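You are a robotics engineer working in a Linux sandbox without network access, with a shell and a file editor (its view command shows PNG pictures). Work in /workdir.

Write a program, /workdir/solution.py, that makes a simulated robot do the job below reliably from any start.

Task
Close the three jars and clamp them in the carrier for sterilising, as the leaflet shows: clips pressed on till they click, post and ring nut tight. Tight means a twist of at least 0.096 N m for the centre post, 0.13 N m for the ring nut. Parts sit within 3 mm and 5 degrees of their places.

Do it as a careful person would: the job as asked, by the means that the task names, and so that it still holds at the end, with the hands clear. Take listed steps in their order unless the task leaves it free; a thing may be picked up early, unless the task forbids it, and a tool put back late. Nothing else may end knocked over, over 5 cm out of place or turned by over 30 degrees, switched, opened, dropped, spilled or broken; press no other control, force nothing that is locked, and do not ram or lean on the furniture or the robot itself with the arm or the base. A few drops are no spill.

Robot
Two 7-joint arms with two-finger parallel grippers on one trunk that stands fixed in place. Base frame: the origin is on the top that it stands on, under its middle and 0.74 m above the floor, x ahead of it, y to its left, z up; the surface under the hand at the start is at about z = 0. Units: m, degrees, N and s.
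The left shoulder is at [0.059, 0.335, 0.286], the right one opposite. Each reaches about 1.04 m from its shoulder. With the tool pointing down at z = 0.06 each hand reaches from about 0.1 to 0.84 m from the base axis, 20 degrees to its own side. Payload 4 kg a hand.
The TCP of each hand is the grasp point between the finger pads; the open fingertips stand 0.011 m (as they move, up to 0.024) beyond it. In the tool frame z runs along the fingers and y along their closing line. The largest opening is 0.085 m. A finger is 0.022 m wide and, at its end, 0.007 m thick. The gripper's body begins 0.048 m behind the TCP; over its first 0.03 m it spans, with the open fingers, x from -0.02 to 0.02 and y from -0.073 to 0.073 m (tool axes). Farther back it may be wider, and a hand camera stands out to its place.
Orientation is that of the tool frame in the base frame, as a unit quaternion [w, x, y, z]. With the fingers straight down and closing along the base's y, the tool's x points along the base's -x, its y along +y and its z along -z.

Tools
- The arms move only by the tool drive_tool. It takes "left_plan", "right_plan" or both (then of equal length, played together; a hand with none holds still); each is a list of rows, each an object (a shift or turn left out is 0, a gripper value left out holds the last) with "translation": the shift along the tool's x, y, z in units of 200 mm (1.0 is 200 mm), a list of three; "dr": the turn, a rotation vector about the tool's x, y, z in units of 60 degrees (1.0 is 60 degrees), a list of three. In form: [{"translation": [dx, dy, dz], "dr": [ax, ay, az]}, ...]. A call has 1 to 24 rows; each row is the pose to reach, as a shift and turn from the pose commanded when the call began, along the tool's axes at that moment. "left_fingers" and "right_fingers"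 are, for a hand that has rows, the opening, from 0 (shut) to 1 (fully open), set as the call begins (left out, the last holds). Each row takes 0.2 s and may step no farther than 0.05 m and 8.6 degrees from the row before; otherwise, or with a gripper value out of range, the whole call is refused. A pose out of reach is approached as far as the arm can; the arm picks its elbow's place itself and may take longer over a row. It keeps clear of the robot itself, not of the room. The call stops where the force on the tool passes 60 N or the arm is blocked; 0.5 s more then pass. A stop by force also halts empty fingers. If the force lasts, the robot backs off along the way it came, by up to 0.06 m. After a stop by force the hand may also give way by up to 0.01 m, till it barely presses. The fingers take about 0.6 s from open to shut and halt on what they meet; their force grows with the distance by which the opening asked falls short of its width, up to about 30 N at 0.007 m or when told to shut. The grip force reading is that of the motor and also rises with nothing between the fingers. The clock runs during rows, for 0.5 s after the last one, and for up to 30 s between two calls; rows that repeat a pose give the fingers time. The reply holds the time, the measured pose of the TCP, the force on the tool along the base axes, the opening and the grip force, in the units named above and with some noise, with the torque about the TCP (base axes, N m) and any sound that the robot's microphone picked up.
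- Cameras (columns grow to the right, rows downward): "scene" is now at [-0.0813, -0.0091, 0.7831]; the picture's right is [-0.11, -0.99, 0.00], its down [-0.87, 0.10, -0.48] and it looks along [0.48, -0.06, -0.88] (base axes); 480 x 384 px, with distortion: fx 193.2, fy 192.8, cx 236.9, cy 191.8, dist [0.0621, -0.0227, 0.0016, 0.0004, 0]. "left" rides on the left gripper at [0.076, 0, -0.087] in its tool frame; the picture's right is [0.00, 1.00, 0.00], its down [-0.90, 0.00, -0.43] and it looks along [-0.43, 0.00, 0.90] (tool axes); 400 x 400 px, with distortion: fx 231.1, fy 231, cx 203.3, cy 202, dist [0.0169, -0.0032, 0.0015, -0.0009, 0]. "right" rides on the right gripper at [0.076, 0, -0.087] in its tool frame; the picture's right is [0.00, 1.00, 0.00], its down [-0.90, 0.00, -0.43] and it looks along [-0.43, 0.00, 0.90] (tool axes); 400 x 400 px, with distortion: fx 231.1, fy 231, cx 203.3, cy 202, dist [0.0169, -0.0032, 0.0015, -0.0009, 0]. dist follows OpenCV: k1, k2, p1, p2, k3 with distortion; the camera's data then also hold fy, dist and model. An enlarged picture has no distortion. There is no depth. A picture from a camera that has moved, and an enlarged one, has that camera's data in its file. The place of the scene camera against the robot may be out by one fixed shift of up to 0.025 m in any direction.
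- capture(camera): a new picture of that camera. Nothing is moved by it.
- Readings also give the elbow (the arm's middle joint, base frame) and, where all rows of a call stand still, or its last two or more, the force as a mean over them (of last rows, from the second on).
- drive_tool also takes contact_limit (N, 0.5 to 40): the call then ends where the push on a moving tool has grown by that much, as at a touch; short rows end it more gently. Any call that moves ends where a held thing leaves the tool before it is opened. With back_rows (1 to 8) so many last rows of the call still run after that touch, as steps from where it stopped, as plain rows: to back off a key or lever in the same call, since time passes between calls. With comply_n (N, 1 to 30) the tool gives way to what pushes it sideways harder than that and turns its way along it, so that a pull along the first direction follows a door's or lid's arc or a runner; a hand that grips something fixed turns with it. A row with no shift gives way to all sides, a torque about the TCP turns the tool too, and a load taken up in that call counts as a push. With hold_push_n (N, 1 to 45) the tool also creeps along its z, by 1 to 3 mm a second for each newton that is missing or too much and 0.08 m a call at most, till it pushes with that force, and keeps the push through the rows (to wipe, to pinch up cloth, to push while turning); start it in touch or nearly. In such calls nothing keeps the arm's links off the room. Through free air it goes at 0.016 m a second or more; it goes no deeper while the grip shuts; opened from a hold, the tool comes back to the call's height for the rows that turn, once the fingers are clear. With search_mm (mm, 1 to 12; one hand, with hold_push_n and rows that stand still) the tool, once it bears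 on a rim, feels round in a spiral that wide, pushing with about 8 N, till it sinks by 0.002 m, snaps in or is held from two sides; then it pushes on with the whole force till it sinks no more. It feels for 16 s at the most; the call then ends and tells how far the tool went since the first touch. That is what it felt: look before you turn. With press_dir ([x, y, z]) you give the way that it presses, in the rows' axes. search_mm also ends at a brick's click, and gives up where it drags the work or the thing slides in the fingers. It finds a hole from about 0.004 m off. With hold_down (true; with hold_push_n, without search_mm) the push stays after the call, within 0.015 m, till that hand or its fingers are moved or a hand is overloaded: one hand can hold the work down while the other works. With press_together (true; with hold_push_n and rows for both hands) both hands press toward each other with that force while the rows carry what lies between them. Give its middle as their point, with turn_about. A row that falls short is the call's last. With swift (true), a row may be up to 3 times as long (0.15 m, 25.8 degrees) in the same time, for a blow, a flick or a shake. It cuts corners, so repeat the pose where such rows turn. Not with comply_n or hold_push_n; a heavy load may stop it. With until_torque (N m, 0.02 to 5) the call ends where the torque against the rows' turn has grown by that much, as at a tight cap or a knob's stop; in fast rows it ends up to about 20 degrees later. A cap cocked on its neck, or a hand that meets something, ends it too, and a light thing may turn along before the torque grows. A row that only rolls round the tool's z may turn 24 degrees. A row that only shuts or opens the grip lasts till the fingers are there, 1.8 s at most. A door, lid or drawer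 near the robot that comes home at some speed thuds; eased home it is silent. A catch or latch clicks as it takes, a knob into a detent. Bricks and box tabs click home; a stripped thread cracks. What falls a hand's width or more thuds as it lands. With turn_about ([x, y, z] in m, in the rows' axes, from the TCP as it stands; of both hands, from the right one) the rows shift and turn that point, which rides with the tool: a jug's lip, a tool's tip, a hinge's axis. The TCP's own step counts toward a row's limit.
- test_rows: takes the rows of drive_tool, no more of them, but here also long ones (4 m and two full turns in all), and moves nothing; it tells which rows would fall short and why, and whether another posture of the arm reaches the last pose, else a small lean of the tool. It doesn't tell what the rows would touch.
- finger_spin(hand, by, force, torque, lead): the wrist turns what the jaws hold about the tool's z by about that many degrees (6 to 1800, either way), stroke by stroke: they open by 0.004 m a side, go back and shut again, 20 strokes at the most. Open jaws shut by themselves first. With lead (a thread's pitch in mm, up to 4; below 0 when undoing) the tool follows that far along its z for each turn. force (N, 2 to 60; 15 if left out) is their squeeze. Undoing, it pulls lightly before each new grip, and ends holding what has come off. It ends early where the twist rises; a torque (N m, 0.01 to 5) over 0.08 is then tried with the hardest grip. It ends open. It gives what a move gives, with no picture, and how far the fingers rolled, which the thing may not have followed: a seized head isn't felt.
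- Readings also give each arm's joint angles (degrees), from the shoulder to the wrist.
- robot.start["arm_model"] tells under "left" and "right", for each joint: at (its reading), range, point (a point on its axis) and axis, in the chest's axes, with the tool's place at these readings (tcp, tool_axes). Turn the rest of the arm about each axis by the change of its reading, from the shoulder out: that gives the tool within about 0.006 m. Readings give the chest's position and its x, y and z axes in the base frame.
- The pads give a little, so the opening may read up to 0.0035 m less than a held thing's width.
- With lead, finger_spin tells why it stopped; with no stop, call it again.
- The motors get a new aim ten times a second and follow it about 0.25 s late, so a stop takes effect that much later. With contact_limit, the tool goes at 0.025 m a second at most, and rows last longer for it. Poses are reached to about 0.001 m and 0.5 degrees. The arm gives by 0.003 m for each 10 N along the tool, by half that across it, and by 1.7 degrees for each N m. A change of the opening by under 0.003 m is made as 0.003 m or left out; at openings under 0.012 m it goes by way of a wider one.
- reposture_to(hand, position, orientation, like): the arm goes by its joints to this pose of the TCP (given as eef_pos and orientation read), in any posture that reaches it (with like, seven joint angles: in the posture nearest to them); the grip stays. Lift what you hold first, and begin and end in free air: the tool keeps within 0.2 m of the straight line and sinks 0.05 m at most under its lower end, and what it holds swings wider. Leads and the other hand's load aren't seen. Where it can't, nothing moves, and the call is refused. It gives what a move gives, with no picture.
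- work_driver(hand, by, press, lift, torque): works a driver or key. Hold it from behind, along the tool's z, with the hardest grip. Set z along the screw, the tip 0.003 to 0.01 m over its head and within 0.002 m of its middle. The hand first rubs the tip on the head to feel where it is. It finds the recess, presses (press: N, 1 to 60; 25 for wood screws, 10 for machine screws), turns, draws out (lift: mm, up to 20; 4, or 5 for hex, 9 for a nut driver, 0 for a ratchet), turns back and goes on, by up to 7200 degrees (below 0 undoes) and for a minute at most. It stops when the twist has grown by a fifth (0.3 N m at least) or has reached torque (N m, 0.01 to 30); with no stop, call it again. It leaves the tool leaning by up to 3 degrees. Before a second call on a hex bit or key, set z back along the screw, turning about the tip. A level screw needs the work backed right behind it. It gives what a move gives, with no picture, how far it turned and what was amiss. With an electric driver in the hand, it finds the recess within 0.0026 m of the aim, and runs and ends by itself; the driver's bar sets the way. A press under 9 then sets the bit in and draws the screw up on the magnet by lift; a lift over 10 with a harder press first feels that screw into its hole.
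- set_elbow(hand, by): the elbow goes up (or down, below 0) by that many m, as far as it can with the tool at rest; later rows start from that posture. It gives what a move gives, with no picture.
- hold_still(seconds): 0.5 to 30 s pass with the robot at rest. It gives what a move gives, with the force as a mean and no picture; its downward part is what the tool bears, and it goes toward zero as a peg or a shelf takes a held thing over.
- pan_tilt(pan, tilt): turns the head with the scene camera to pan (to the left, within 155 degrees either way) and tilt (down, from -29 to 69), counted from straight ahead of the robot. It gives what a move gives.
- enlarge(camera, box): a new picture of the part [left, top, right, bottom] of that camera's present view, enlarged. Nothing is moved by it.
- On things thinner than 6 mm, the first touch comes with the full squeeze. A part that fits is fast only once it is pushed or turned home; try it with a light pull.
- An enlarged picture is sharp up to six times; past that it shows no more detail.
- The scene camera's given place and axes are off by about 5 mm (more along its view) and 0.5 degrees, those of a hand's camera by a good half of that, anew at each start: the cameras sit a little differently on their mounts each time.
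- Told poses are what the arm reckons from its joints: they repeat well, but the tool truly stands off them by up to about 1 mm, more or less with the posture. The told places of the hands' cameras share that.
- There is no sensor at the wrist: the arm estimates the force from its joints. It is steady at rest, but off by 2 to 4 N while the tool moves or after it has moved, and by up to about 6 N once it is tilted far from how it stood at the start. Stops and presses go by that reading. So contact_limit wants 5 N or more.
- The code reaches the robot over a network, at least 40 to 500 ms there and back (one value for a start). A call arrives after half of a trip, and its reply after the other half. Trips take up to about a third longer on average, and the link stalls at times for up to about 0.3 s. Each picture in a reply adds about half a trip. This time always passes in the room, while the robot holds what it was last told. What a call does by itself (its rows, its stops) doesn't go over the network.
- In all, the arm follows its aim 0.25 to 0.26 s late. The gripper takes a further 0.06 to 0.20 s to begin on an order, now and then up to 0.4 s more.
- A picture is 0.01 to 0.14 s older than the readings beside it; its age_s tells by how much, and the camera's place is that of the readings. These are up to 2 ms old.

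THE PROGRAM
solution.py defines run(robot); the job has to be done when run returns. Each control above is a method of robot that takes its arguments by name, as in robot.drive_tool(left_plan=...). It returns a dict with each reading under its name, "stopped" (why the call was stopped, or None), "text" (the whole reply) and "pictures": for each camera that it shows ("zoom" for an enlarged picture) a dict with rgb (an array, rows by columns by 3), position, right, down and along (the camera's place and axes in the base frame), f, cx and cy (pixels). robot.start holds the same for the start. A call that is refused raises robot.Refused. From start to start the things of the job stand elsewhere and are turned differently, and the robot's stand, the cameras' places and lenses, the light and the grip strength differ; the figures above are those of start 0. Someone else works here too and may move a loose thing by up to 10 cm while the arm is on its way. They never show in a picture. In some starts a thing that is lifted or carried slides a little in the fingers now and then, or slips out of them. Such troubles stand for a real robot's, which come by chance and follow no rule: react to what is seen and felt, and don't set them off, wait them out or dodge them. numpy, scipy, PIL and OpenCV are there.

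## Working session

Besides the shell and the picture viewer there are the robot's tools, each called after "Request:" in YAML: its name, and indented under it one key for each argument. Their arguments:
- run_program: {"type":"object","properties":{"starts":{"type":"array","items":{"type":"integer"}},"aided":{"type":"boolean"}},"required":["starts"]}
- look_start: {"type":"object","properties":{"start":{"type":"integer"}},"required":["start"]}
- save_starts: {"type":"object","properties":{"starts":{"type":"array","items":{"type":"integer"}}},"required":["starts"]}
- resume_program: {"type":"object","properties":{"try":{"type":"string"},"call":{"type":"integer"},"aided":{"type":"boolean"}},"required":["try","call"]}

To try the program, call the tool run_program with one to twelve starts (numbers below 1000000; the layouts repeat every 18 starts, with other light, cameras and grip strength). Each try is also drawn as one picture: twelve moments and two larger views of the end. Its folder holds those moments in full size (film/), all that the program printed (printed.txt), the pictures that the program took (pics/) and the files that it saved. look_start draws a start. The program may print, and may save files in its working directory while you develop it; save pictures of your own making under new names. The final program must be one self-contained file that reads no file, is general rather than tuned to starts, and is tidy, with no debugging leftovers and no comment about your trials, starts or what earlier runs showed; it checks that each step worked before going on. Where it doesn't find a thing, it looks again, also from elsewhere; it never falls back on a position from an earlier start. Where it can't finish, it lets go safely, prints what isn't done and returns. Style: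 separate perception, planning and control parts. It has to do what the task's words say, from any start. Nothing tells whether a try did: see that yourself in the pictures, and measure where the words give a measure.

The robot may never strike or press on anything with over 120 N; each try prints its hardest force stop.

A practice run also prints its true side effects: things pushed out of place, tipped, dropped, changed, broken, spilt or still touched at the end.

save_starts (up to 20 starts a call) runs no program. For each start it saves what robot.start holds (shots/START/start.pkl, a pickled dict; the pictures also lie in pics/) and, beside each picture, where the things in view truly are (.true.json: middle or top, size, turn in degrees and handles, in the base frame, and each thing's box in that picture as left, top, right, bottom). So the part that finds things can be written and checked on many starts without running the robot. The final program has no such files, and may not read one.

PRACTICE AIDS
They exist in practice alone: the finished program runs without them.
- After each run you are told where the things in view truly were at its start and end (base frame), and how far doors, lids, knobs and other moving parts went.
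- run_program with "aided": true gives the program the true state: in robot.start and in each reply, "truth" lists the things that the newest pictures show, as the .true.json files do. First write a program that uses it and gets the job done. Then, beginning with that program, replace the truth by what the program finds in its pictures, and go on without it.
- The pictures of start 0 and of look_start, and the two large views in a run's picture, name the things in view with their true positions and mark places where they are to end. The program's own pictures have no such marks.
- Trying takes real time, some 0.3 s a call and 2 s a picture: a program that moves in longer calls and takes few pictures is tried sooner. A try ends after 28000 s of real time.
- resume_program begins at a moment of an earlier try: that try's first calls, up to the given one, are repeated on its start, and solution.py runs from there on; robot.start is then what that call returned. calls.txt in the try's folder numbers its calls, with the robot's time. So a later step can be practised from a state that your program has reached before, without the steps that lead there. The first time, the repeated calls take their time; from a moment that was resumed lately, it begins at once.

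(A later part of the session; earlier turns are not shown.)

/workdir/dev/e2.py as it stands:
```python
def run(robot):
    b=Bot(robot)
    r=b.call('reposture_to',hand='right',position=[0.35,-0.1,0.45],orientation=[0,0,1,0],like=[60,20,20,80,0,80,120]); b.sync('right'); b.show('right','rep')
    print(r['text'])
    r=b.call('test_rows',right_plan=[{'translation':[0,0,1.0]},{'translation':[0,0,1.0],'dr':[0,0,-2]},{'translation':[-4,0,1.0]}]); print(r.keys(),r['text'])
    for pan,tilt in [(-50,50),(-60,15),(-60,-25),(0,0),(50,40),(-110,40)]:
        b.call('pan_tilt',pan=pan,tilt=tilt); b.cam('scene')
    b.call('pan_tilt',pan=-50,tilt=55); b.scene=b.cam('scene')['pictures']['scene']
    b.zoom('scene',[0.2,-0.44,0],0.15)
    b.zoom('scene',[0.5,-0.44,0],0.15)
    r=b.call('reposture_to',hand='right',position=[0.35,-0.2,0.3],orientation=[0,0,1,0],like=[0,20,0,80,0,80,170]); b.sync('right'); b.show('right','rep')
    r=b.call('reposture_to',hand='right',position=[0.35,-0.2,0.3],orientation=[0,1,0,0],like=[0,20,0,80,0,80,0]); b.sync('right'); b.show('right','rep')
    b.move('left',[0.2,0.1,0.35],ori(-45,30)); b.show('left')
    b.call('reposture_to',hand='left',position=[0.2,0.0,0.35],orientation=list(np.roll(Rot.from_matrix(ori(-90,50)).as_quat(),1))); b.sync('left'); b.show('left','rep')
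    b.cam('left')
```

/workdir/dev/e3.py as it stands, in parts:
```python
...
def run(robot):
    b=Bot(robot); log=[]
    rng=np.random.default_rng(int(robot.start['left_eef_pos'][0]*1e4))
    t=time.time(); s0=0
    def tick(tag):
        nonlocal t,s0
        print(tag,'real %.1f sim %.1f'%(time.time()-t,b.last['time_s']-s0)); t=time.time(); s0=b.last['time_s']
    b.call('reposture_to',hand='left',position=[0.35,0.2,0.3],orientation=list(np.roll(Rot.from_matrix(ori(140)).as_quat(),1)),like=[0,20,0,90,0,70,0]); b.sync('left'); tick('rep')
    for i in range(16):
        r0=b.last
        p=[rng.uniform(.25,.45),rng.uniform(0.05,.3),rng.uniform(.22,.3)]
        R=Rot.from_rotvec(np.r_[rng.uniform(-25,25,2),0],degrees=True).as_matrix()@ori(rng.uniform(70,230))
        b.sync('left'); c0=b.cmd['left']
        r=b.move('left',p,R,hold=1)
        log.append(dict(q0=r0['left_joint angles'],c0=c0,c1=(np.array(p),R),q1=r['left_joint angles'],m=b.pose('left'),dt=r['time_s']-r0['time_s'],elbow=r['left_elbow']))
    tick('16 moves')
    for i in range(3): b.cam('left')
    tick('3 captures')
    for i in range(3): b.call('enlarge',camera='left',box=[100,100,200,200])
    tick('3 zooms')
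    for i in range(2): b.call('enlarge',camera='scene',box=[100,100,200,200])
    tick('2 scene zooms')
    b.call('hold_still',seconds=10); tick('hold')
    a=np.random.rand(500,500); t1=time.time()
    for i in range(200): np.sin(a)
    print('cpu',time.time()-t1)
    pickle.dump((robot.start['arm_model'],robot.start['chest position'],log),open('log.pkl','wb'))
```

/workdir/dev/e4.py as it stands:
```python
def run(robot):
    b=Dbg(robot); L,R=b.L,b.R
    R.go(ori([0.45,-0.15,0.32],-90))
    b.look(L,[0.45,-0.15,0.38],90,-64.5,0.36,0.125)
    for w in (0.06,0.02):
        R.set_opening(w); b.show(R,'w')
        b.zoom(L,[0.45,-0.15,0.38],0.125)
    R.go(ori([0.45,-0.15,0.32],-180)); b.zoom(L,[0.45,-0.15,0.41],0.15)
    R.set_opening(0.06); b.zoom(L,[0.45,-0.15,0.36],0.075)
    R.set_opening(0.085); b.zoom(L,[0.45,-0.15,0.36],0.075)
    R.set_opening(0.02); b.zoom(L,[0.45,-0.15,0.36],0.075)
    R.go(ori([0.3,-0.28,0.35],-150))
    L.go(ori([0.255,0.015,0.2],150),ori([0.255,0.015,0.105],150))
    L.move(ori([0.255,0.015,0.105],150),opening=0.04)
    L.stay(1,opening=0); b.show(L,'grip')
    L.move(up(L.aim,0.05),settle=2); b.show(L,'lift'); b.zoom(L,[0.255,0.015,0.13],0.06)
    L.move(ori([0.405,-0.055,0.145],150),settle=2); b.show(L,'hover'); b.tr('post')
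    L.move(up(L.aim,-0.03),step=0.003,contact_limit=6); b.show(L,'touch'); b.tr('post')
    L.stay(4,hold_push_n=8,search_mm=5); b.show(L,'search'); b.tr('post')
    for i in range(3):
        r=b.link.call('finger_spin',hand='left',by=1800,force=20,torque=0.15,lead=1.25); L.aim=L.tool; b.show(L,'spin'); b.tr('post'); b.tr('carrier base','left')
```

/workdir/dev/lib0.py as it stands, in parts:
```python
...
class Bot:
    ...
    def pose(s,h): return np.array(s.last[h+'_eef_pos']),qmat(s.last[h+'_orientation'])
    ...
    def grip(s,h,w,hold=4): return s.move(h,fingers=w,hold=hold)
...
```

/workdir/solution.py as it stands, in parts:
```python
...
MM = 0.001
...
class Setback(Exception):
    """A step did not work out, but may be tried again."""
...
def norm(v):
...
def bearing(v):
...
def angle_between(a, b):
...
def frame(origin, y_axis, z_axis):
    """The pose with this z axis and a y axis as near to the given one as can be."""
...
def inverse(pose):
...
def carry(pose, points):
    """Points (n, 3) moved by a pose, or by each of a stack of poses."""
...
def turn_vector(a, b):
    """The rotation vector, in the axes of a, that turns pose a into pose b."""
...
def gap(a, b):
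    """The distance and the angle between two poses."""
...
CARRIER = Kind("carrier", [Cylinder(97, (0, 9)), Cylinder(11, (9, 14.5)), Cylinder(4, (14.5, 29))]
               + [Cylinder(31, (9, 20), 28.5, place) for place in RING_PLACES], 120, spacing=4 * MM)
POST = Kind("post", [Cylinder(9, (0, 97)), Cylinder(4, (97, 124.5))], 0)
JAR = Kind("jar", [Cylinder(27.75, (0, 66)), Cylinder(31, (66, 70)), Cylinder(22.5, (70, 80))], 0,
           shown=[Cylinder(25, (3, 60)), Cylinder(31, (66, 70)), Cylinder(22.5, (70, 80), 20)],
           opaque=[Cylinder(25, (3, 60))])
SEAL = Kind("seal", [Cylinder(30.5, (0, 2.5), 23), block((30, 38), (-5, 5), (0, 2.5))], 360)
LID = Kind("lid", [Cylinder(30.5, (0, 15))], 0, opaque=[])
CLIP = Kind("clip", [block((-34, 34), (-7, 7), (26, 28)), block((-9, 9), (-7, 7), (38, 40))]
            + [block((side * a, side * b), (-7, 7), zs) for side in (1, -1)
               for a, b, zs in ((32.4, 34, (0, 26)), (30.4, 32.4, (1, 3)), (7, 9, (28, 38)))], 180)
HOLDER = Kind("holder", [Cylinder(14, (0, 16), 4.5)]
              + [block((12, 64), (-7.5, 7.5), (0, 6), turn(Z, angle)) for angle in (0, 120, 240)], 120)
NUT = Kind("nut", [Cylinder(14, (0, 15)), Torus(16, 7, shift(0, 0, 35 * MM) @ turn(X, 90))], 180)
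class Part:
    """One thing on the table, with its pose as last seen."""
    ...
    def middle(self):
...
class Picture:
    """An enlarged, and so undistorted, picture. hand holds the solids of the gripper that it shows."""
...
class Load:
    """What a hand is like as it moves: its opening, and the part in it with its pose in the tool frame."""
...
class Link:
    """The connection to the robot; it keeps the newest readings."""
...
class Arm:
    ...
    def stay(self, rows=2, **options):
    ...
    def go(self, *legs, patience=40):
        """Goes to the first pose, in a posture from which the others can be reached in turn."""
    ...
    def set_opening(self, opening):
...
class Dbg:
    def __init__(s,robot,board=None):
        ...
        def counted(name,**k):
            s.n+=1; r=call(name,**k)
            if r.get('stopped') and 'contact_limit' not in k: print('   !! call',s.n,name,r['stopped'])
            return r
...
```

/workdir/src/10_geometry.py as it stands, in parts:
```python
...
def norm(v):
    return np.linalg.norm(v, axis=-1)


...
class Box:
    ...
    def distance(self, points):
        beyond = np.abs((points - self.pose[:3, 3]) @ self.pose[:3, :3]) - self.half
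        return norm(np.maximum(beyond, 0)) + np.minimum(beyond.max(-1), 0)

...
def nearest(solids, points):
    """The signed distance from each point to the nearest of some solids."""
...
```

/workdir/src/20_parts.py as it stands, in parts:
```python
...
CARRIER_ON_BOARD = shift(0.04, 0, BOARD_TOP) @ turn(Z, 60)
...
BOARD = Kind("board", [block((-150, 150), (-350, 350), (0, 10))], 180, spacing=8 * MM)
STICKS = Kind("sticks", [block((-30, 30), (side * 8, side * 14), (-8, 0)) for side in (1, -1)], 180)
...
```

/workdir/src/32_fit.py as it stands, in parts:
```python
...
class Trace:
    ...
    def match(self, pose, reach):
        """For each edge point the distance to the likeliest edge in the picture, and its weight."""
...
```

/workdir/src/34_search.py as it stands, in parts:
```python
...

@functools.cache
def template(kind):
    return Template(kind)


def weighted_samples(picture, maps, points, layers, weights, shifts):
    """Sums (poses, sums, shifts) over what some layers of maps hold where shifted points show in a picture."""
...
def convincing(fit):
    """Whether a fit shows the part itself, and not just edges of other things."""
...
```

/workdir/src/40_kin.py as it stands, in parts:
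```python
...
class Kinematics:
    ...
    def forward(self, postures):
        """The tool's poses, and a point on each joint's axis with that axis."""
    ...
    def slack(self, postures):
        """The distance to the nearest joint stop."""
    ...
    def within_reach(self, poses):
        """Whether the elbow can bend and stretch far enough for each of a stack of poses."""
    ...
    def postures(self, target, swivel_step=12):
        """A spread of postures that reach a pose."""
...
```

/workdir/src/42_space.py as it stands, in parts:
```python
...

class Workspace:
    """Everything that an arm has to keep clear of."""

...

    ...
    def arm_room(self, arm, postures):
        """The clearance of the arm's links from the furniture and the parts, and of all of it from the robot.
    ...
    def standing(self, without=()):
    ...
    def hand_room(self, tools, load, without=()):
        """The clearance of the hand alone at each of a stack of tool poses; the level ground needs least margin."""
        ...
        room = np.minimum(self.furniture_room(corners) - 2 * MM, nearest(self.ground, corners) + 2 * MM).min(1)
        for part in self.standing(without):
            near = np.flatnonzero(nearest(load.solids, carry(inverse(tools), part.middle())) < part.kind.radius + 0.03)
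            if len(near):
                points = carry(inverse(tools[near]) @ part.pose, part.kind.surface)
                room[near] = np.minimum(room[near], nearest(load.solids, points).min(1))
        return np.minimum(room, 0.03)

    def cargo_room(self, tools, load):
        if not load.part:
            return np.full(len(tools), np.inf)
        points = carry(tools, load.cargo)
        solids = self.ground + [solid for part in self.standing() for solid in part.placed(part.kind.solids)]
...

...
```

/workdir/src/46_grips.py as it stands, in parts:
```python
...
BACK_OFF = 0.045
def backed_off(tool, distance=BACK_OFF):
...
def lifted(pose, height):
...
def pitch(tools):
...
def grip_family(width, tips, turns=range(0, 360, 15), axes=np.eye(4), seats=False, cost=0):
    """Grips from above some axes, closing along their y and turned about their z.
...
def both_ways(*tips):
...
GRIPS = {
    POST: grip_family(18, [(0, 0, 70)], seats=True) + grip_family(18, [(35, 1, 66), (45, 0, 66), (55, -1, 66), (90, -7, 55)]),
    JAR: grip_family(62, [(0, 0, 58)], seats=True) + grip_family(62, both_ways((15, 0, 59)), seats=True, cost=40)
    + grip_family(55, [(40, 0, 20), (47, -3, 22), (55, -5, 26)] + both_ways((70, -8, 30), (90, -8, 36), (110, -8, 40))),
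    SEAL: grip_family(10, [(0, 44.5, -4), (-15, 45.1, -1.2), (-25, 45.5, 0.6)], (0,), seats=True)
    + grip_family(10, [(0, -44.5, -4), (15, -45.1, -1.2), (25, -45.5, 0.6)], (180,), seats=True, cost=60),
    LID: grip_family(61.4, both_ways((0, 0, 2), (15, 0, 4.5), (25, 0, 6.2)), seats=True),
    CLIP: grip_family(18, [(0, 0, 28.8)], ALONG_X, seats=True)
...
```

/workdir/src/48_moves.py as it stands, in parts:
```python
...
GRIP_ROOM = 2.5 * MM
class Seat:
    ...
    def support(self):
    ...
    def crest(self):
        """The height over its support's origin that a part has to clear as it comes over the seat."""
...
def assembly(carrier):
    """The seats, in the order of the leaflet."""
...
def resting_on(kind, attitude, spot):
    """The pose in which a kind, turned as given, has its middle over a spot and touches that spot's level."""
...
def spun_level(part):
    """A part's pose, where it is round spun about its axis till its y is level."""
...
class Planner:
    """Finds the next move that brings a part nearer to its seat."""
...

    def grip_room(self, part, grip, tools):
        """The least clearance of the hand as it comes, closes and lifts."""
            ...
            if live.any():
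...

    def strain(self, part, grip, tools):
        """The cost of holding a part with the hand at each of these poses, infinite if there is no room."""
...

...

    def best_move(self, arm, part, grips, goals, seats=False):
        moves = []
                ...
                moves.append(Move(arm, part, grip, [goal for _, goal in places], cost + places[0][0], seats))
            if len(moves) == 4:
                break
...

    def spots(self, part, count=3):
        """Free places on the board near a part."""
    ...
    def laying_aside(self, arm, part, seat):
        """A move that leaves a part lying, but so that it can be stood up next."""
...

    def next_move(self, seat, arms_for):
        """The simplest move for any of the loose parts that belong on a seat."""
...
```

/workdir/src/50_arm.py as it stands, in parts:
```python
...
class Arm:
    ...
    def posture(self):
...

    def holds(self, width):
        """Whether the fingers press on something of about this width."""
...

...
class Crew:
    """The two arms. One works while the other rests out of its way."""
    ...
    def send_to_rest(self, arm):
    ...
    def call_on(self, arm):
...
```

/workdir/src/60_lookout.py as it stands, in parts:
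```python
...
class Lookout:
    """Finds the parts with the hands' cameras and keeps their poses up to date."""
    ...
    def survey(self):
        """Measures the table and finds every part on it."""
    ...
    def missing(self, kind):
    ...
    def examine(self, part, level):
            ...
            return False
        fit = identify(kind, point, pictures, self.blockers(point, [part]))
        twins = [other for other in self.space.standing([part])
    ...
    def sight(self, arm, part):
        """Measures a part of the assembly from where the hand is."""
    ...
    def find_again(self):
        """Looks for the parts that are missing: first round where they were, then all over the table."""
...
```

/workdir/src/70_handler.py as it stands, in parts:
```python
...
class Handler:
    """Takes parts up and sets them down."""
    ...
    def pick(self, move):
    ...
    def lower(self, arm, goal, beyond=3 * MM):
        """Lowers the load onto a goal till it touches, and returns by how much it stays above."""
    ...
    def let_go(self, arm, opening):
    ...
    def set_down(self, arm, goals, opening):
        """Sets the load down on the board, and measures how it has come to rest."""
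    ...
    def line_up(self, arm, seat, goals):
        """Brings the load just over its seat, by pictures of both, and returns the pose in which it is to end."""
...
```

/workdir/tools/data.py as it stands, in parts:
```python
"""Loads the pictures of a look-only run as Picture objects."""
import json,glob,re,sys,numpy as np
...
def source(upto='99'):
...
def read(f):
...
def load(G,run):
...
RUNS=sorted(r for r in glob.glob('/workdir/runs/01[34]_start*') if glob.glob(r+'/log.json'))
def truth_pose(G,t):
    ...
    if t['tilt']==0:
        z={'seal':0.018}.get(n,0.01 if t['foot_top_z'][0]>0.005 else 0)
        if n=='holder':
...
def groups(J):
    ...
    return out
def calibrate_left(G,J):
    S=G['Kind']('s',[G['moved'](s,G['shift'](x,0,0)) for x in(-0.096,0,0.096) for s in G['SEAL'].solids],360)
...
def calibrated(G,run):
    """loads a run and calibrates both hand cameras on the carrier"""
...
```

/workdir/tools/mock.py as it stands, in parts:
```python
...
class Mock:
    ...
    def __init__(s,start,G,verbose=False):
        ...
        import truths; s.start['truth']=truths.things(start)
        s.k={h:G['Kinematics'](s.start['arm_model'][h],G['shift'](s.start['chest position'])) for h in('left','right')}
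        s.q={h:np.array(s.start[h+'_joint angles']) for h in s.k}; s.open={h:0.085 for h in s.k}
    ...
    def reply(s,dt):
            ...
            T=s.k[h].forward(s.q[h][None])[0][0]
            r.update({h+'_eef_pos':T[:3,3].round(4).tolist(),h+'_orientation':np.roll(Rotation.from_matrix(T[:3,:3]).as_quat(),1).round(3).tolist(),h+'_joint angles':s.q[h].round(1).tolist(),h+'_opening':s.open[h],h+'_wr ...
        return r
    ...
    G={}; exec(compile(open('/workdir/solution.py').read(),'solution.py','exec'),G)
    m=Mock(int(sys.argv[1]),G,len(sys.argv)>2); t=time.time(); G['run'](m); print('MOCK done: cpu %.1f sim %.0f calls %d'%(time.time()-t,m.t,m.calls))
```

```bash
cd /workdir && export OMP_NUM_THREADS=1 && cat > src/80_job.py <<'E'
# ======================================================================================
# Control: the job
# ======================================================================================

POST_TORQUE, NUT_TORQUE = 0.15, 0.2
THREAD_PITCH = 1.25 * MM
ATTEMPTS = 8


class Job:
    """Fills the seats one after the other, and recovers from what goes wrong."""

    def __init__(self, robot):
        self.link = Link(robot)
        self.crew = Crew(self.link, find_board(self.link))
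        self.lookout, self.planner = Lookout(self.crew), Planner(self.crew.space)
        self.handler = Handler(self.crew, self.lookout, self.planner)
        self.seats = assembly(self.lookout.carrier)

    def fit_post(self, arm, goal):
        if self.handler.lower(arm, goal) > 9 * MM:
            raise Setback("the post does not go on its stud")
        for _ in range(4):
            reply = self.link.call("finger_spin", hand=arm.side, by=1800, force=20, torque=POST_TORQUE, lead=THREAD_PITCH / MM)
            arm.aim = arm.tool
            if reply["stopped"] and reply["fingers rolled"] < 30:
                break

    def fit_loosely(self, arm, goal):
        if self.handler.lower(arm, goal, 2 * MM) > 2.5 * MM:
            raise Setback(f"the {arm.load.part.kind.name} does not go down")

    def fit_clip(self, arm, goal):
        self.handler.lower(arm, goal)
        for push in (15, 25, 35, 45):
            reply = arm.stay(6, hold_push_n=push)
            if "click" in reply["text"]:
                return
        raise Setback("the clip does not click")

    def fit_nut(self, arm, goal):
        self.handler.lower(arm, goal)

    def fit(self, move, seat):
        arm, part = move.arm, move.part
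        goal = self.handler.line_up(arm, seat, move.goals)
        {POST: self.fit_post, CLIP: self.fit_clip, NUT: self.fit_nut}.get(part.kind, self.fit_loosely)(arm, goal)
        self.handler.let_go(arm, move.grip.opening)
        part.pose = goal
        self.lookout.sight(arm, part)
        part.fitted, seat.part = True, part

    def fill(self, seat):
        for _ in range(ATTEMPTS):
            self.lookout.find_again()
            move = self.planner.next_move(seat, self.crew.arms_for)
            try:
                self.handler.pick(move)
            except Setback as setback:
                print(setback)
                if move.arm.load.part:
                    raise
                self.planner.failed.append((move.arm, move.part, move.grip))
                move.arm.set_opening(move.grip.opening)
                move.arm.move(backed_off(move.arm.aim), step=0.015)
                continue
            if move.seats:
                return self.fit(move, seat)
            self.handler.set_down(move.arm, move.goals, max(move.grip.opening, 0.05 * (move.part.kind is NUT)))


E
cat > src/90_run.py <<'E'
def run(robot):
    job = Job(robot)
    job.lookout.survey()
    for seat in job.seats:
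        job.fill(seat)
    for arm in job.crew.arms:
        job.crew.send_to_rest(arm)
E
cat > dev/dbg.py <<'E'
import pickle, time, json, os, base64, traceback, glob
from PIL import Image, ImageDraw
np.set_printoptions(precision=1,suppress=True,linewidth=200)
KINDS={k.name:k for k in (BOARD,STICKS,CARRIER,POST,JAR,SEAL,LID,CLIP,HOLDER,NUT)}
class D:
    n=0; t=0.0; truth=[]; lines=[]; fits=[]; job=None; pics=0; things={}
def log(*a,loud=False):
    s=f'[{D.n}|{D.t:.0f}s] '+' '.join(str(x) for x in a)
    with open('log.txt','a') as f: f.write(s+'\n')
    if loud: print(s)
def pp(pose):
    return '(%.1f,%.1f,%.1f|y%.1f t%.1f)'%(*(pose[:3,3]*1e3),bearing(pose[:3,0]),angle_between(pose[:3,2],Z))
def true_near(kind,point):
    c=[t for t in D.truth if t['name'].split()[-1]==kind.name or (kind is CARRIER and 'base' in t['name'])]
    if not c: return ''
    t=min(c,key=lambda t:norm(np.array(t['centre'])-point))
    return 'TRUE(%.0f,%.0f,%.0f|y%.0f t%.0f z%.0f-%.0f)'%(*(np.array(t['centre'])*1e3),t.get('yaw',0),t.get('tilt',0),*(np.array(t['foot_top_z'])*1e3))
_call=Link.call
def call(self,name,**k):
    D.n+=1; r=_call(self,name,**k); D.t=r.get('time_s',D.t)
    if r.get('truth'): D.truth=r['truth']
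    extra=[l for l in r['text'].split('\n') if l and not l.startswith(('left_','right_','chest','head','time_s'))]
    side='left' if 'left_plan' in k else 'right' if 'right_plan' in k else k.get('hand')
    if side:
        opts={a:b for a,b in k.items() if not a.endswith('plan') and a not in('position','orientation','like','hand')}
        log('    .',name[:5],side[0],len(k.get(side+'_plan',())),opts or '',np.array(r[side+'_eef_pos'])*1e3,'F',r[side+'_wrist_force'],'Mz',r[side+'_moment'][2],'o',r[side+'_opening'],'g',r[side+'_gripper_force'],[e[:110] for e in extra] or '')
        if r.get('stopped') and not({'contact_limit','until_torque','torque','search_mm'}&set(k)): log('!!',name,r['stopped'][:100],loud=True)
    return r
Link.call=call
_pinit=Picture.__init__
def pinit(self,data,camera,hand=()):
    _pinit(self,data,camera,hand); self.n=D.n
    os.makedirs('p',exist_ok=True)
    pickle.dump(dict(data={k:(np.asarray(v) if k=='rgb' else v) for k,v in data.items()},side=camera.name,mount=camera.mount,error=camera.error,hand=[(s.half,s.pose) for s in hand],truth=D.truth),open(f'p/{D.n}.pkl','wb'))
Picture.__init__=pinit
def overlay(fit,tag,k=2):
    ims=[]
    for t in fit.traces:
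        miss,w=t.match(fit.pose,0.0004)
        im=(255*(t.picture.rgb/255)**(1/1.3)).astype(np.uint8); im=cv2.resize(im,None,fx=k,fy=k,interpolation=cv2.INTER_CUBIC)
        for p,ww in zip(t.pixels,w):
            cv2.circle(im,tuple(int(round(v*16)) for v in (p+0.5)*k-0.5),int(16*1.0),(0,255,255) if ww>0.35 else (255,0,255),-1,cv2.LINE_AA,4)
        ims.append(im[:800,:800])
    if ims:
        os.makedirs('o',exist_ok=True); h=min(i.shape[0] for i in ims)
        Image.fromarray(np.concatenate([i[:h] for i in ims],1)).save(f'o/{D.n:04d}_{tag}.jpg',quality=88)
def state(job):
    parts=job.crew.space.parts
    return dict(n=D.n,board=job.crew.space.board,parts=[(p.kind.name,p.pose,p.held,p.lost,p.fitted) for p in parts],
        seats=[parts.index(s.part) if s.part in parts else None for s in job.seats],model=job.link.robot.start['arm_model'],
        arms=[dict(aim=a.aim,error=a.camera.error,mount=a.camera.mount,resting=a.resting,opening=a.load.opening,hold=a.load.hold,part=parts.index(a.load.part) if a.load.part else None) for a in job.crew.arms])
_fit=Lookout.fit
def fit(self,part,pictures,ties,guess=None,**o):
    f=_fit(self,part,pictures,ties,guess,**o); tag=('held_' if part.held else '')+part.kind.name
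    log('  fit',tag,'%.2f/%d'%(f.score,f.support),pp(f.pose),'d',(carry(f.pose,part.kind.middle)-carry(f.guess,part.kind.middle))*1e3,'%.1f'%gap(f.pose,f.guess)[1],true_near(part.kind,part.middle()))
    overlay(f,tag); pickle.dump(dict(kind=part.kind.name,guess=f.guess,pose=f.pose,ties=ties,pics=[p.n for p in pictures],held=part.held,parts=[(p.kind.name,p.pose,p.held,p.lost,p.fitted) for p in self.space.parts if p is not part]),open(f'p/fit{D.n}_{tag}.pkl','wb'))
    return f
Lookout.fit=fit
_identify=identify
def identify(kind,point,pictures,*a,**k):
    f=_identify(kind,point,pictures,*a,**k); ok=convincing(f)
    log('  identify',kind.name,'%.2f'%f.score,'ok' if ok else 'NO',pp(f.pose),'mid',carry(f.pose,kind.middle)*1e3,true_near(kind,point),[p.n for p in pictures]); overlay(f,'id_'+kind.name,1)
    return f
def traced(cls,name,say,loud=False):
    inner=getattr(cls,name)
    def outer(self,*a,**k):
        c=time.process_time()
        try: r=inner(self,*a,**k)
        except Setback as e:
            log(name,'SETBACK',e,loud=not isinstance(e,Unreachable) and not getattr(e,'seen',0)); e.seen=1; raise
        log(name,say(self,r,*a),'cpu %.1f'%(time.process_time()-c),loud=loud); return r
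    setattr(cls,name,outer)
def say_move(m): return f'{m.arm.side} {m.part.kind.name} {pp(m.part.pose)} w{m.grip.width*1e3:.0f} pitch {pitch(m.part.pose@m.grip.pose):.0f}->{pitch(m.goals[0]@m.grip.pose):.0f} {"SEAT" if m.seats else "DOWN"} {pp(m.goals[0])} cost {m.cost:.0f}'
traced(Planner,'next_move',lambda s,r,*a:say_move(r))
traced(Lookout,'calibrate',lambda s,r,arm:f'{arm.side} {arm.camera.error[:3,3]*1e3} {turn_vector(np.eye(4),arm.camera.error).round(2).tolist()} carrier {pp(s.carrier.pose)}')
traced(Lookout,'survey',lambda s,r:f'board {pp(s.space.board)} missing {[k.name for k in STOCK if s.missing(k)]}',loud=True)
traced(Handler,'lower',lambda s,r,*a:'%.1f mm above'%(r*1e3))
traced(Handler,'pick',lambda s,r,*a:'')
traced(Handler,'line_up',lambda s,r,*a:pp(r))
traced(Arm,'view',lambda s,r,*a:s.side)
_fill=Job.fill
def fill(self,seat):
    r=_fill(self,seat); self.link.call('hold_still',seconds=0.5)
    pickle.dump(state(self),open(f'state{D.n}.pkl','wb')); log('DONE',seat.kind.name,seat.part and pp(seat.part.pose),seat.part and true_near(seat.kind,seat.part.middle())); return r
Job.fill=fill
def restore(robot,blob):
    S=pickle.loads(base64.b64decode(blob)); D.n=S['n']+3
    start=robot.start; start['arm_model']=S['model']; start.setdefault('pictures',{})
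    for side in('left','right'): start['pictures'][side]=robot.capture(camera=side)['pictures'][side]
    r=robot.hold_still(seconds=0.5); start.update({k:v for k,v in r.items() if k!='pictures'})
    global find_board
    find_board=lambda link:S['board']
    job=Job(robot); space=job.crew.space; space.unexplored=[]; space.parts=[]
    for name,pose,*flags in S['parts']:
        p=job.lookout.carrier if name=='carrier' else Part(KINDS[name],pose)
        p.pose=pose; p.held,p.lost,p.fitted=flags; space.parts.append(p)
    for seat,i in zip(job.seats,S['seats']): seat.part=None if i is None else space.parts[i]
    for a,s in zip(job.crew.arms,S['arms']):
        a.aim,a.camera.error,a.camera.mount,a.resting=s['aim'],s['error'],s['mount'],s['resting']
        a.load=Load(s['opening'],None if s['part'] is None else space.parts[s['part']],s['hold'])
    return job
def checkpoint(job):
    job.link.call('hold_still',seconds=0.5); pickle.dump(state(job),open(f'state{D.n}.pkl','wb')); log('CHECKPOINT')
def begin(robot):
    if 'BLOB' in globals(): return restore(robot,BLOB)
    job=Job(robot); job.lookout.survey(); checkpoint(job); return job
E
cat > dev/all.py <<'E'
def run(robot):
    try:
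        job=begin(robot)
        for seat in job.seats:
            if not seat.part: job.fill(seat)
        for arm in job.crew.arms: job.crew.send_to_rest(arm)
    except Exception: log(traceback.format_exc()[-900:],loud=True)
    log('END',loud=True)
E
cat > build.sh <<'E'
#!/bin/bash
# build.sh [experiment file [state.pkl]]: without one, the final program
cd /workdir
if [ -n "$1" ]; then cat $(ls src/*.py | grep -v 90_) dev/dbg.py "$1" > solution.py; else cat src/*.py > solution.py; fi
if [ -n "$2" ]; then echo "BLOB='$(base64 -w0 $2)'" >> solution.py; fi
python3 -m py_compile solution.py && rm -rf __pycache__
E
mkdir -p dev/old && mv dev/e[1-8].py dev/lib0.py dev/old/; ./build.sh dev/all.py
cat > tools/plancheck.py <<'E'
"""Plans the moves for the parts as the pictures of run 013 show them, with a kinematic mock."""
import sys,time,pickle,os; sys.path.insert(0,'/workdir/tools')
from data import *
import mock
G=source('89'); globals().update({k:v for k,v in G.items() if not k.startswith('__')})
K={k.name:k for k in (POST,JAR,SEAL,LID,CLIP,HOLDER,NUT)}
def parts_of(run):
    f=run+'/poses.pkl'
    if not os.path.exists(f):
        J=calibrated(G,run); out=[]
        for (tag,c),es in groups(J).items():
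            fit=identify(K[tag],np.r_[c[:2],0.012 if tag=='seal' else 0.007],[e['pic'] for e in es])
            if convincing(fit): out.append((tag,fit.pose))
        pickle.dump((J['board'],out),open(f,'wb'))
    return pickle.load(open(f,'rb'))
def pp(pose): return '(%.0f,%.0f,%.0f|y%.0f t%.0f)'%(*(pose[:3,3]*1e3),bearing(pose[:3,0]),angle_between(pose[:3,2],Z))
def simulate(start,board,poses,verbose=False):
    m=mock.Mock(start,G); crew=Crew(Link(m),board); sp=crew.space; sp.unexplored=[]
    carrier=Part(CARRIER,board@CARRIER_ON_BOARD); carrier.fitted=True
    sp.parts=[carrier]+[Part(K[n],p) for n,p in poses]+[Part(STICKS,p) for n,p in poses if n=='seal']
    pl=Planner(sp)
    for seat in assembly(carrier):
        for _ in range(4):
            t=time.time(); t0=m.t
            try:
                mv=pl.next_move(seat,crew.arms_for); t1=time.time(); arm=crew.call_on(mv.arm); part=mv.part; tool=part.pose@mv.grip.pose
                s=f'{arm.side[0]} {part.kind.name} {pp(inverse(board)@part.pose)} w{mv.grip.width*1e3:.0f} room {pl.grip_room(part,mv.grip,tool[None])[0]*1e3:.1f} pitch {pitch(tool):.0f}->{pitch(mv.goals[0]@mv.grip.pose):.0f} {"SEAT" if mv.seats else "DOWN"} {pp(inverse(board)@mv.goals[0])} cost {mv.cost:.0f}'
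                arm.set_opening(mv.grip.opening); arm.go(backed_off(tool),tool,lifted(tool,0.03)); arm.move(tool); part.held=True; arm.load=Load(mv.grip.width,part,inverse(mv.grip.pose)); arm.move(lifted(tool,0.025))
                for i,goal in enumerate(mv.goals[:5]):
                    tool=goal@mv.grip.pose; h=seat.support().pose[2,3]+seat.crest()-goal[2,3]+0.017 if mv.seats else 0.02
                    try: arm.go(lifted(tool,h),tool,backed_off(tool)); break
                    except Unreachable: s+=' (retry)'
                else: raise Setback('no way with load '+s)
                arm.move(tool); part.held=False; arm.set_opening(mv.grip.opening); arm.move(backed_off(tool))
                part.pose=goal if mv.seats or angle_between(goal[:3,2],Z)>30 else resting_on(part.kind,frame(0*Z,goal[:3,1],Z),np.r_[goal[:2,3],0.01])
                if verbose or not mv.seats or 'retry' in s or m.t-t0>25: print('  ',s,'cpu %.1f+%.1f sim %.0f'%(t1-t,time.time()-t1,m.t-t0))
            except Setback as e:
                print('   FAIL',seat.kind.name,e); seat.part=Part(seat.kind,seat.poses()[0]); break
            if mv.seats: part.fitted,seat.part=True,part; break
    print(start,'sim %.0f'%m.t)
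if __name__=='__main__':
    for run in RUNS:
        s=int(run.split('start')[1])
        if len(sys.argv)>1 and str(s) not in sys.argv[1:]: continue
        board,poses=parts_of(run); simulate(s%18,board,poses,len(sys.argv)==2)
E
time python3 tools/plancheck.py 18
```

```text
   l post (-110,70,11|y1 t0) w18 room 30.0 pitch 0->0 SEAT (40,0,24|y0 t0) cost 123 cpu 4.5+0.3 sim 16
   l jar (105,206,12|y-7 t0) w62 room 30.0 pitch 0->0 SEAT (68,49,19|y0 t0) cost 34 cpu 16.0+0.2 sim 11
   l jar (6,150,12|y-15 t0) w62 room 30.0 pitch 0->0 SEAT (-17,0,19|y-30 t0) cost 32 cpu 11.8+0.2 sim 11
   l jar (-118,160,12|y-10 t0) w62 room 30.0 pitch 0->0 SEAT (68,-49,19|y0 t0) cost 91 cpu 5.4+0.9 sim 13
   l seal (100,289,20|y-180 t0) w10 room 3.5 pitch 0->0 SEAT (68,49,89|y60 t0) cost 283 cpu 1.3+0.6 sim 20
   l seal (4,289,20|y-180 t0) w10 room 3.3 pitch 25->25 SEAT (-17,0,89|y180 t0) cost 271 cpu 0.8+0.4 sim 14
   l seal (-92,289,20|y180 t0) w10 room 3.3 pitch 25->25 SEAT (68,-49,89|y-60 t0) cost 333 cpu 0.2+1.6 sim 15
   r lid (96,-186,10|y8 t0) w61 room 3.4 pitch 15->15 SEAT (68,49,92|y45 t0) cost 240 cpu 30.8+1.7 sim 22
   r lid (-0,-185,10|y-19 t0) w61 room 3.6 pitch 15->15 SEAT (-17,0,92|y-15 t0) cost 237 cpu 13.3+0.7 sim 13
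   r lid (-130,-183,10|y2 t0) w61 room 3.4 pitch 25->25 SEAT (68,-49,92|y-60 t0) cost 276 cpu 4.9+0.8 sim 13
   r clip (-153,-311,18|y121 t90) w68 room 4.8 pitch 45->45 DOWN (0,-270,10|y-30 t0) cost 278 cpu 3.3+1.2 sim 27
   r clip (0,-270,10|y-30 t0) w18 room 14.7 pitch 0->0 SEAT (68,49,82|y90 t0) cost 161 cpu 0.4+1.3 sim 14
   r clip (68,-261,17|y82 t89) w14 room 3.5 pitch 15->15 DOWN (-20,-188,17|y84 t90) cost 496 cpu 6.4+0.2 sim 12
   r clip (-20,-188,17|y84 t90) w68 room 3.5 pitch 45->45 DOWN (0,-230,10|y-60 t0) cost 331 cpu 3.5+0.3 sim 16
   r clip (0,-230,10|y-60 t0) w18 room 30.0 pitch 0->0 SEAT (-17,0,82|y90 t0) cost 188 cpu 0.3+0.8 sim 14
   FAIL clip no free way for the left arm
   l holder (-100,-74,10|y-0 t1) w28 room 6.9 pitch 1->0 SEAT (40,0,121|y60 t0) cost 107 cpu 5.8+1.0 sim 16
   l nut (-180,48,15|y88 t91) w28 room 7.0 pitch 19->53 DOWN (-110,59,15|y-30 t22) cost 420 cpu 8.5+0.6 sim 16
   l nut (-110,59,10|y-30 t0) w6 room 21.0 pitch 0->0 SEAT (40,0,138|y60 t0) cost 82 cpu 0.6+1.8 sim 14
0 sim 280
real	2m36.149s
user	2m35.117s
sys	0m0.523s
```

```bash
cd /workdir && export OMP_NUM_THREADS=1 && python3 - <<'E'
p='src/42_space.py'; s=open(p).read()
old=s[s.index("        for part in self.standing(without):\n            near"):s.index("    def cargo_room")]
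new='''        for part in self.standing(without):
            kind, local = part.kind, inverse(tools) @ part.pose
            near = np.flatnonzero(nearest(load.solids, carry(local, kind.middle)) < kind.radius + 0.03)
            for points in (kind.outline, kind.surface):
                if len(near):
                    distance = nearest(load.solids, carry(local[near], points)).min(1)
                    room[near] = np.minimum(room[near], distance)
                    near = near[(distance > 0) & (distance < 0.01 + 0.12 * kind.radius)]
        return np.minimum(room, 0.03)

'''
s=s.replace(old,new); open(p,'w').write(s)
p='src/10_geometry.py'; s=open(p).read()
s=s.replace("    return np.linalg.norm(v, axis=-1)","    v = np.asarray(v)\n    return np.sqrt(np.einsum(\"...i,...i\", v, v))")
s=s.replace("        return norm(np.maximum(beyond, 0)) + np.minimum(beyond.max(-1), 0)","        deepest = np.maximum(np.maximum(beyond[..., 0], beyond[..., 1]), beyond[..., 2])\n        return norm(np.maximum(beyond, 0)) + np.minimum(deepest, 0)")
open(p,'w').write(s)
p='src/48_moves.py'; s=open(p).read()
old=s[s.index("    def strain("):s.index("    def best_move")]
new='''    def holds(self, arm, part, grips, poses, costs, posture):
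        """Ways to hold a part in some poses, each with its grip: (cost, index, posture), the likelier first."""
        tools = poses @ np.array([grip.pose for grip in grips])
        costs = costs + 0.5 * pitch(tools) + 300 * np.abs(tools[:, 2, 1])
        turns = Rotation.from_matrix(tools[:, :3, :3] @ arm.kinematics.forward(posture[None])[0][0, :3, :3].T).magnitude()
        usable = self.usable(arm, tools)
        for index in np.argsort(costs + 0.3 * np.degrees(turns)):
            room = self.grip_room(part, grips[index], tools[index]) if usable[index] else 0
            effort, taken = arm.router.effort(tools[index], posture) if room > GRIP_ROOM else (np.inf, None)
            if np.isfinite(effort):
                yield costs[index] + 15000 * max(0, 0.009 - room) + 0.7 * effort, index, taken

    def picks(self, arm, part, grips):
        """The grips with which an arm can take a part: (cost, grip, posture), in batches with the best first."""
        part.pose = spun_level(part)
        costs = np.array([grip.cost + 300 * self.failed.count((arm, part, grip)) for grip in grips])
        holds = self.holds(arm, part, grips, part.pose, costs, arm.posture)
        while batch := sorted(itertools.islice(holds, 16), key=lambda hold: hold[0]):
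            yield from ((cost, grips[index], posture) for cost, index, posture in batch)

    def places(self, arm, part, grip, goals, posture):
        """Goals at which a part so held can be set down: (cost, goal), the best first."""
        holds = self.holds(arm, part, [grip] * len(goals), goals, 3 * angle_between(goals[:, :3, 2], Z), posture)
        return [(cost, goals[index]) for cost, index, _ in sorted(itertools.islice(holds, 12), key=lambda hold: hold[0])]

'''
s=s.replace(old,new)
old=s[s.index("    def grip_room("):s.index("    def holds(")]
new='''    def grip_room(self, part, grip, tool):
        """The least clearance of the hand as it closes, lifts and comes in."""
        room = self.space.hand_room(np.array([tool, lifted(tool, 0.02)]), empty_hand(grip.width), [part]).min()
        if room < GRIP_ROOM:
            return room
        way = np.array([backed_off(tool, back) for back in (0, 0.015, 0.03, BACK_OFF)])
        return min(room, self.space.hand_room(way, empty_hand(grip.opening), [part]).min())

'''
s=s.replace(old,new)
s=s.replace("            if len(moves) == 4:","            if len(moves) == 3:")
open(p,'w').write(s)
p='src/42_space.py'; s=open(p).read()
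s=s.replace("class Workspace:","@functools.cache\ndef empty_hand(opening):\n    return Load(opening)\n\n\nclass Workspace:")
open(p,'w').write(s)
p='src/46_grips.py'; s=open(p).read()
s=s.replace("    LID: grip_family(61.4, both_ways((0, 0, 2), (15, 0, 4.5), (25, 0, 6.2)), seats=True),","    LID: grip_family(61.4, [(0, 0, 2.5)], seats=True)\n    + grip_family(61.4, both_ways((15, 0, 5), (25, 0, 6.7)), seats=True, cost=60),")
open(p,'w').write(s)
E
sed -i 's/pl.grip_room(part,mv.grip,tool\[None\])\[0\]/pl.grip_room(part,mv.grip,tool)/' tools/plancheck.py
cat > /tmp/d.py <<'E'
import sys; sys.path.insert(0,'/workdir/tools')
from plancheck import *
board,poses=parts_of('/workdir/runs/013_start18')
m=mock.Mock(0,G); crew=Crew(Link(m),board); sp=crew.space; sp.unexplored=[]
carrier=Part(CARRIER,board@CARRIER_ON_BOARD); carrier.fitted=True
clips=[Part(CLIP,p) for n,p in poses if n=='clip']
for c in clips: print(pp(inverse(board)@c.pose),c.pose[:3,2].round(2))
c=min(clips,key=lambda c:norm(c.middle()[:2]-[0.274,-0.329])); sp.parts=[carrier,c]; pl=Planner(sp); arm=crew.call_on(crew.arms[1])
for g in GRIPS[CLIP]:
    t=c.pose@g.pose
    if pitch(t)<60 and abs(t[2,1])<0.4:
        P=arm.kinematics.postures(t); 
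        print(round(g.width*1e3),'back',(-t[:3,2]).round(2),'reach',arm.kinematics.within_reach(t[None])[0],'room %.1f'%(pl.grip_room(c,g,t)*1e3),len(P),'slack %.0f'%arm.kinematics.slack(P).max() if len(P) else '','armroom %.0f'%(1e3*sp.arm_room(arm,P).max()) if len(P) else '',arm.router.effort(t,arm.posture)[0])
print(arm.kinematics.lengths,arm.kinematics.shoulder)
E
python3 /tmp/d.py
```

```text
(-153,-311,18|y121 t90) [0.85 0.52 0.  ]
(-72,-267,17|y-70 t89) [-0.94 -0.34  0.02]
(68,-261,17|y82 t89) [ 0.99 -0.13  0.01]
68 back [-0.76 -0.27  0.59] reach False room -4.8 0   inf
68 back [-0.65 -0.23  0.72] reach False room -13.8 0   inf
68 back [-0.52 -0.18  0.83] reach False room -4.8 0   inf
68 back [-0.3  -0.1   0.95] reach False room 3.6 0   inf
68 back [0.02 0.02 1.  ] reach False room 3.0 0   inf
68 back [0.34 0.13 0.93] reach True room 3.1 59 slack 18 armroom 76 252.84691006841174
68 back [-0.76 -0.27  0.59] reach False room -2.9 0   inf
68 back [-0.65 -0.23  0.72] reach False room -13.8 0   inf
68 back [-0.52 -0.18  0.83] reach False room -4.8 0   inf
68 back [-0.3  -0.1   0.95] reach False room 3.6 0   inf
68 back [0.02 0.02 1.  ] reach False room 3.0 0   inf
68 back [0.34 0.13 0.93] reach True room 3.1 59 slack 18 armroom 92 123.84579829987675
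18 back [-0.76 -0.27  0.59] reach False room -11.7 0   inf
18 back [-0.65 -0.23  0.72] reach False room -8.3 0   inf
18 back [0.02 0.02 1.  ] reach False room 3.8 0   inf
18 back [-0.76 -0.27  0.59] reach False room -11.7 0   inf
18 back [-0.65 -0.23  0.72] reach False room -8.3 0   inf
18 back [0.02 0.02 1.  ] reach False room 3.8 0   inf
14 back [0.02 0.02 1.  ] reach False room 3.6 0   inf
14 back [ 0.1  -0.23  0.97] reach False room -16.5 61 slack 4 armroom -27 inf
14 back [-0.07  0.26  0.96] reach False room 3.6 0   inf
14 back [ 0.17 -0.43  0.89] reach True room -16.0 58 slack 12 armroom -58 inf
14 back [-0.14  0.46  0.88] reach False room 3.6 0   inf
14 back [0.02 0.02 1.  ] reach False room 3.6 0   inf
14 back [-0.07  0.26  0.96] reach False room 3.6 0   inf
14 back [ 0.1  -0.23  0.97] reach False room -17.4 61 slack 4 armroom -27 inf
14 back [-0.14  0.46  0.88] reach False room 3.6 0   inf
14 back [ 0.17 -0.43  0.89] reach True room -16.7 58 slack 12 armroom -58 inf
[0.42076299 0.31442751 0.3095001 ] [ 0.05985451 -0.33525984  0.2859    ]
```

```bash
cd /workdir && export OMP_NUM_THREADS=1 && cat >> /tmp/d.py <<'E'
print('spots',(carry(inverse(board),pl.spots(c))*1e3).round())
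t=time.time(); mv=pl.laying_aside(arm,c,None); print(mv and pp(inverse(board)@mv.goals[0]),time.time()-t)
E
python3 /tmp/d.py | tail -5; time python3 tools/plancheck.py 18
```

```text
[0.42076299 0.31442751 0.3095001 ] [ 0.05985451 -0.33525984  0.2859    ]
spots [[-100. -270.   10.]
 [-100. -230.   10.]
 [ -50. -270.   10.]]
None 0.1881258487701416
   l post (-110,70,11|y1 t0) w18 room 30.0 pitch 0->0 SEAT (40,0,24|y0 t0) cost 97 cpu 0.6+0.2 sim 16
   l jar (105,206,12|y-7 t0) w62 room 30.0 pitch 0->0 SEAT (68,49,19|y0 t0) cost 32 cpu 2.3+0.1 sim 11
   l jar (6,150,12|y-15 t0) w62 room 30.0 pitch 0->0 SEAT (-17,0,19|y-30 t0) cost 31 cpu 1.6+0.1 sim 11
   l jar (-118,160,12|y-10 t0) w62 room 30.0 pitch 0->0 SEAT (68,-49,19|y0 t0) cost 88 cpu 0.9+1.8 sim 17
   l seal (100,289,20|y-180 t0) w10 room 3.5 pitch 0->0 SEAT (68,49,89|y60 t0) cost 299 cpu 0.4+0.3 sim 20
   l seal (4,289,20|y-180 t0) w10 room 3.3 pitch 15->15 SEAT (-17,0,89|y180 t0) cost 270 cpu 0.2+0.2 sim 14
   l seal (-92,289,20|y180 t0) w10 room 3.3 pitch 25->25 SEAT (68,-49,89|y-60 t0) cost 316 cpu 0.1+0.4 sim 15
   r lid (96,-186,10|y8 t0) w61 room 4.0 pitch 0->0 SEAT (68,49,92|y75 t0) cost 227 cpu 3.2+0.4 sim 19
   r lid (-0,-185,10|y-19 t0) w61 room 4.4 pitch 0->0 SEAT (-17,0,92|y30 t0) cost 238 cpu 2.1+1.2 sim 17
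   r lid (-130,-183,10|y2 t0) w61 room 3.8 pitch 25->25 SEAT (68,-49,92|y-60 t0) cost 315 cpu 1.1+0.2 sim 12
   r clip (-153,-311,18|y121 t90) w68 room 4.7 pitch 55->35 DOWN (0,-230,10|y-60 t0) cost 251 cpu 1.2+0.4 sim 20
   r clip (0,-230,10|y-60 t0) w18 room 30.0 pitch 0->0 SEAT (68,49,82|y90 t0) cost 180 cpu 0.1+0.5 sim 15
   r clip (68,-261,17|y82 t89) w14 room 3.6 pitch 1->0 DOWN (-20,-188,17|y84 t90) cost 498 cpu 2.6+0.1 sim 12
   r clip (-20,-188,17|y84 t90) w68 room 3.5 pitch 45->45 DOWN (0,-230,10|y-60 t0) cost 321 cpu 1.2+0.2 sim 15
   r clip (0,-230,10|y-60 t0) w18 room 30.0 pitch 0->0 SEAT (-17,0,82|y90 t0) cost 186 cpu 0.1+0.9 sim 18
   FAIL clip no free way for the left arm
   l holder (-100,-74,10|y-0 t1) w28 room 6.8 pitch 1->0 SEAT (40,0,121|y60 t0) cost 121 cpu 0.5+0.3 sim 14
   l nut (-180,48,15|y88 t91) w28 room 7.0 pitch 19->53 DOWN (-110,59,15|y-30 t22) cost 432 cpu 4.4+0.2 sim 14
   l nut (-110,59,10|y-30 t0) w6 room 21.0 pitch 0->0 SEAT (40,0,138|y0 t0) cost 71 cpu 0.4+0.3 sim 13
0 sim 278
real	0m34.634s
user	0m34.575s
sys	0m0.036s
```

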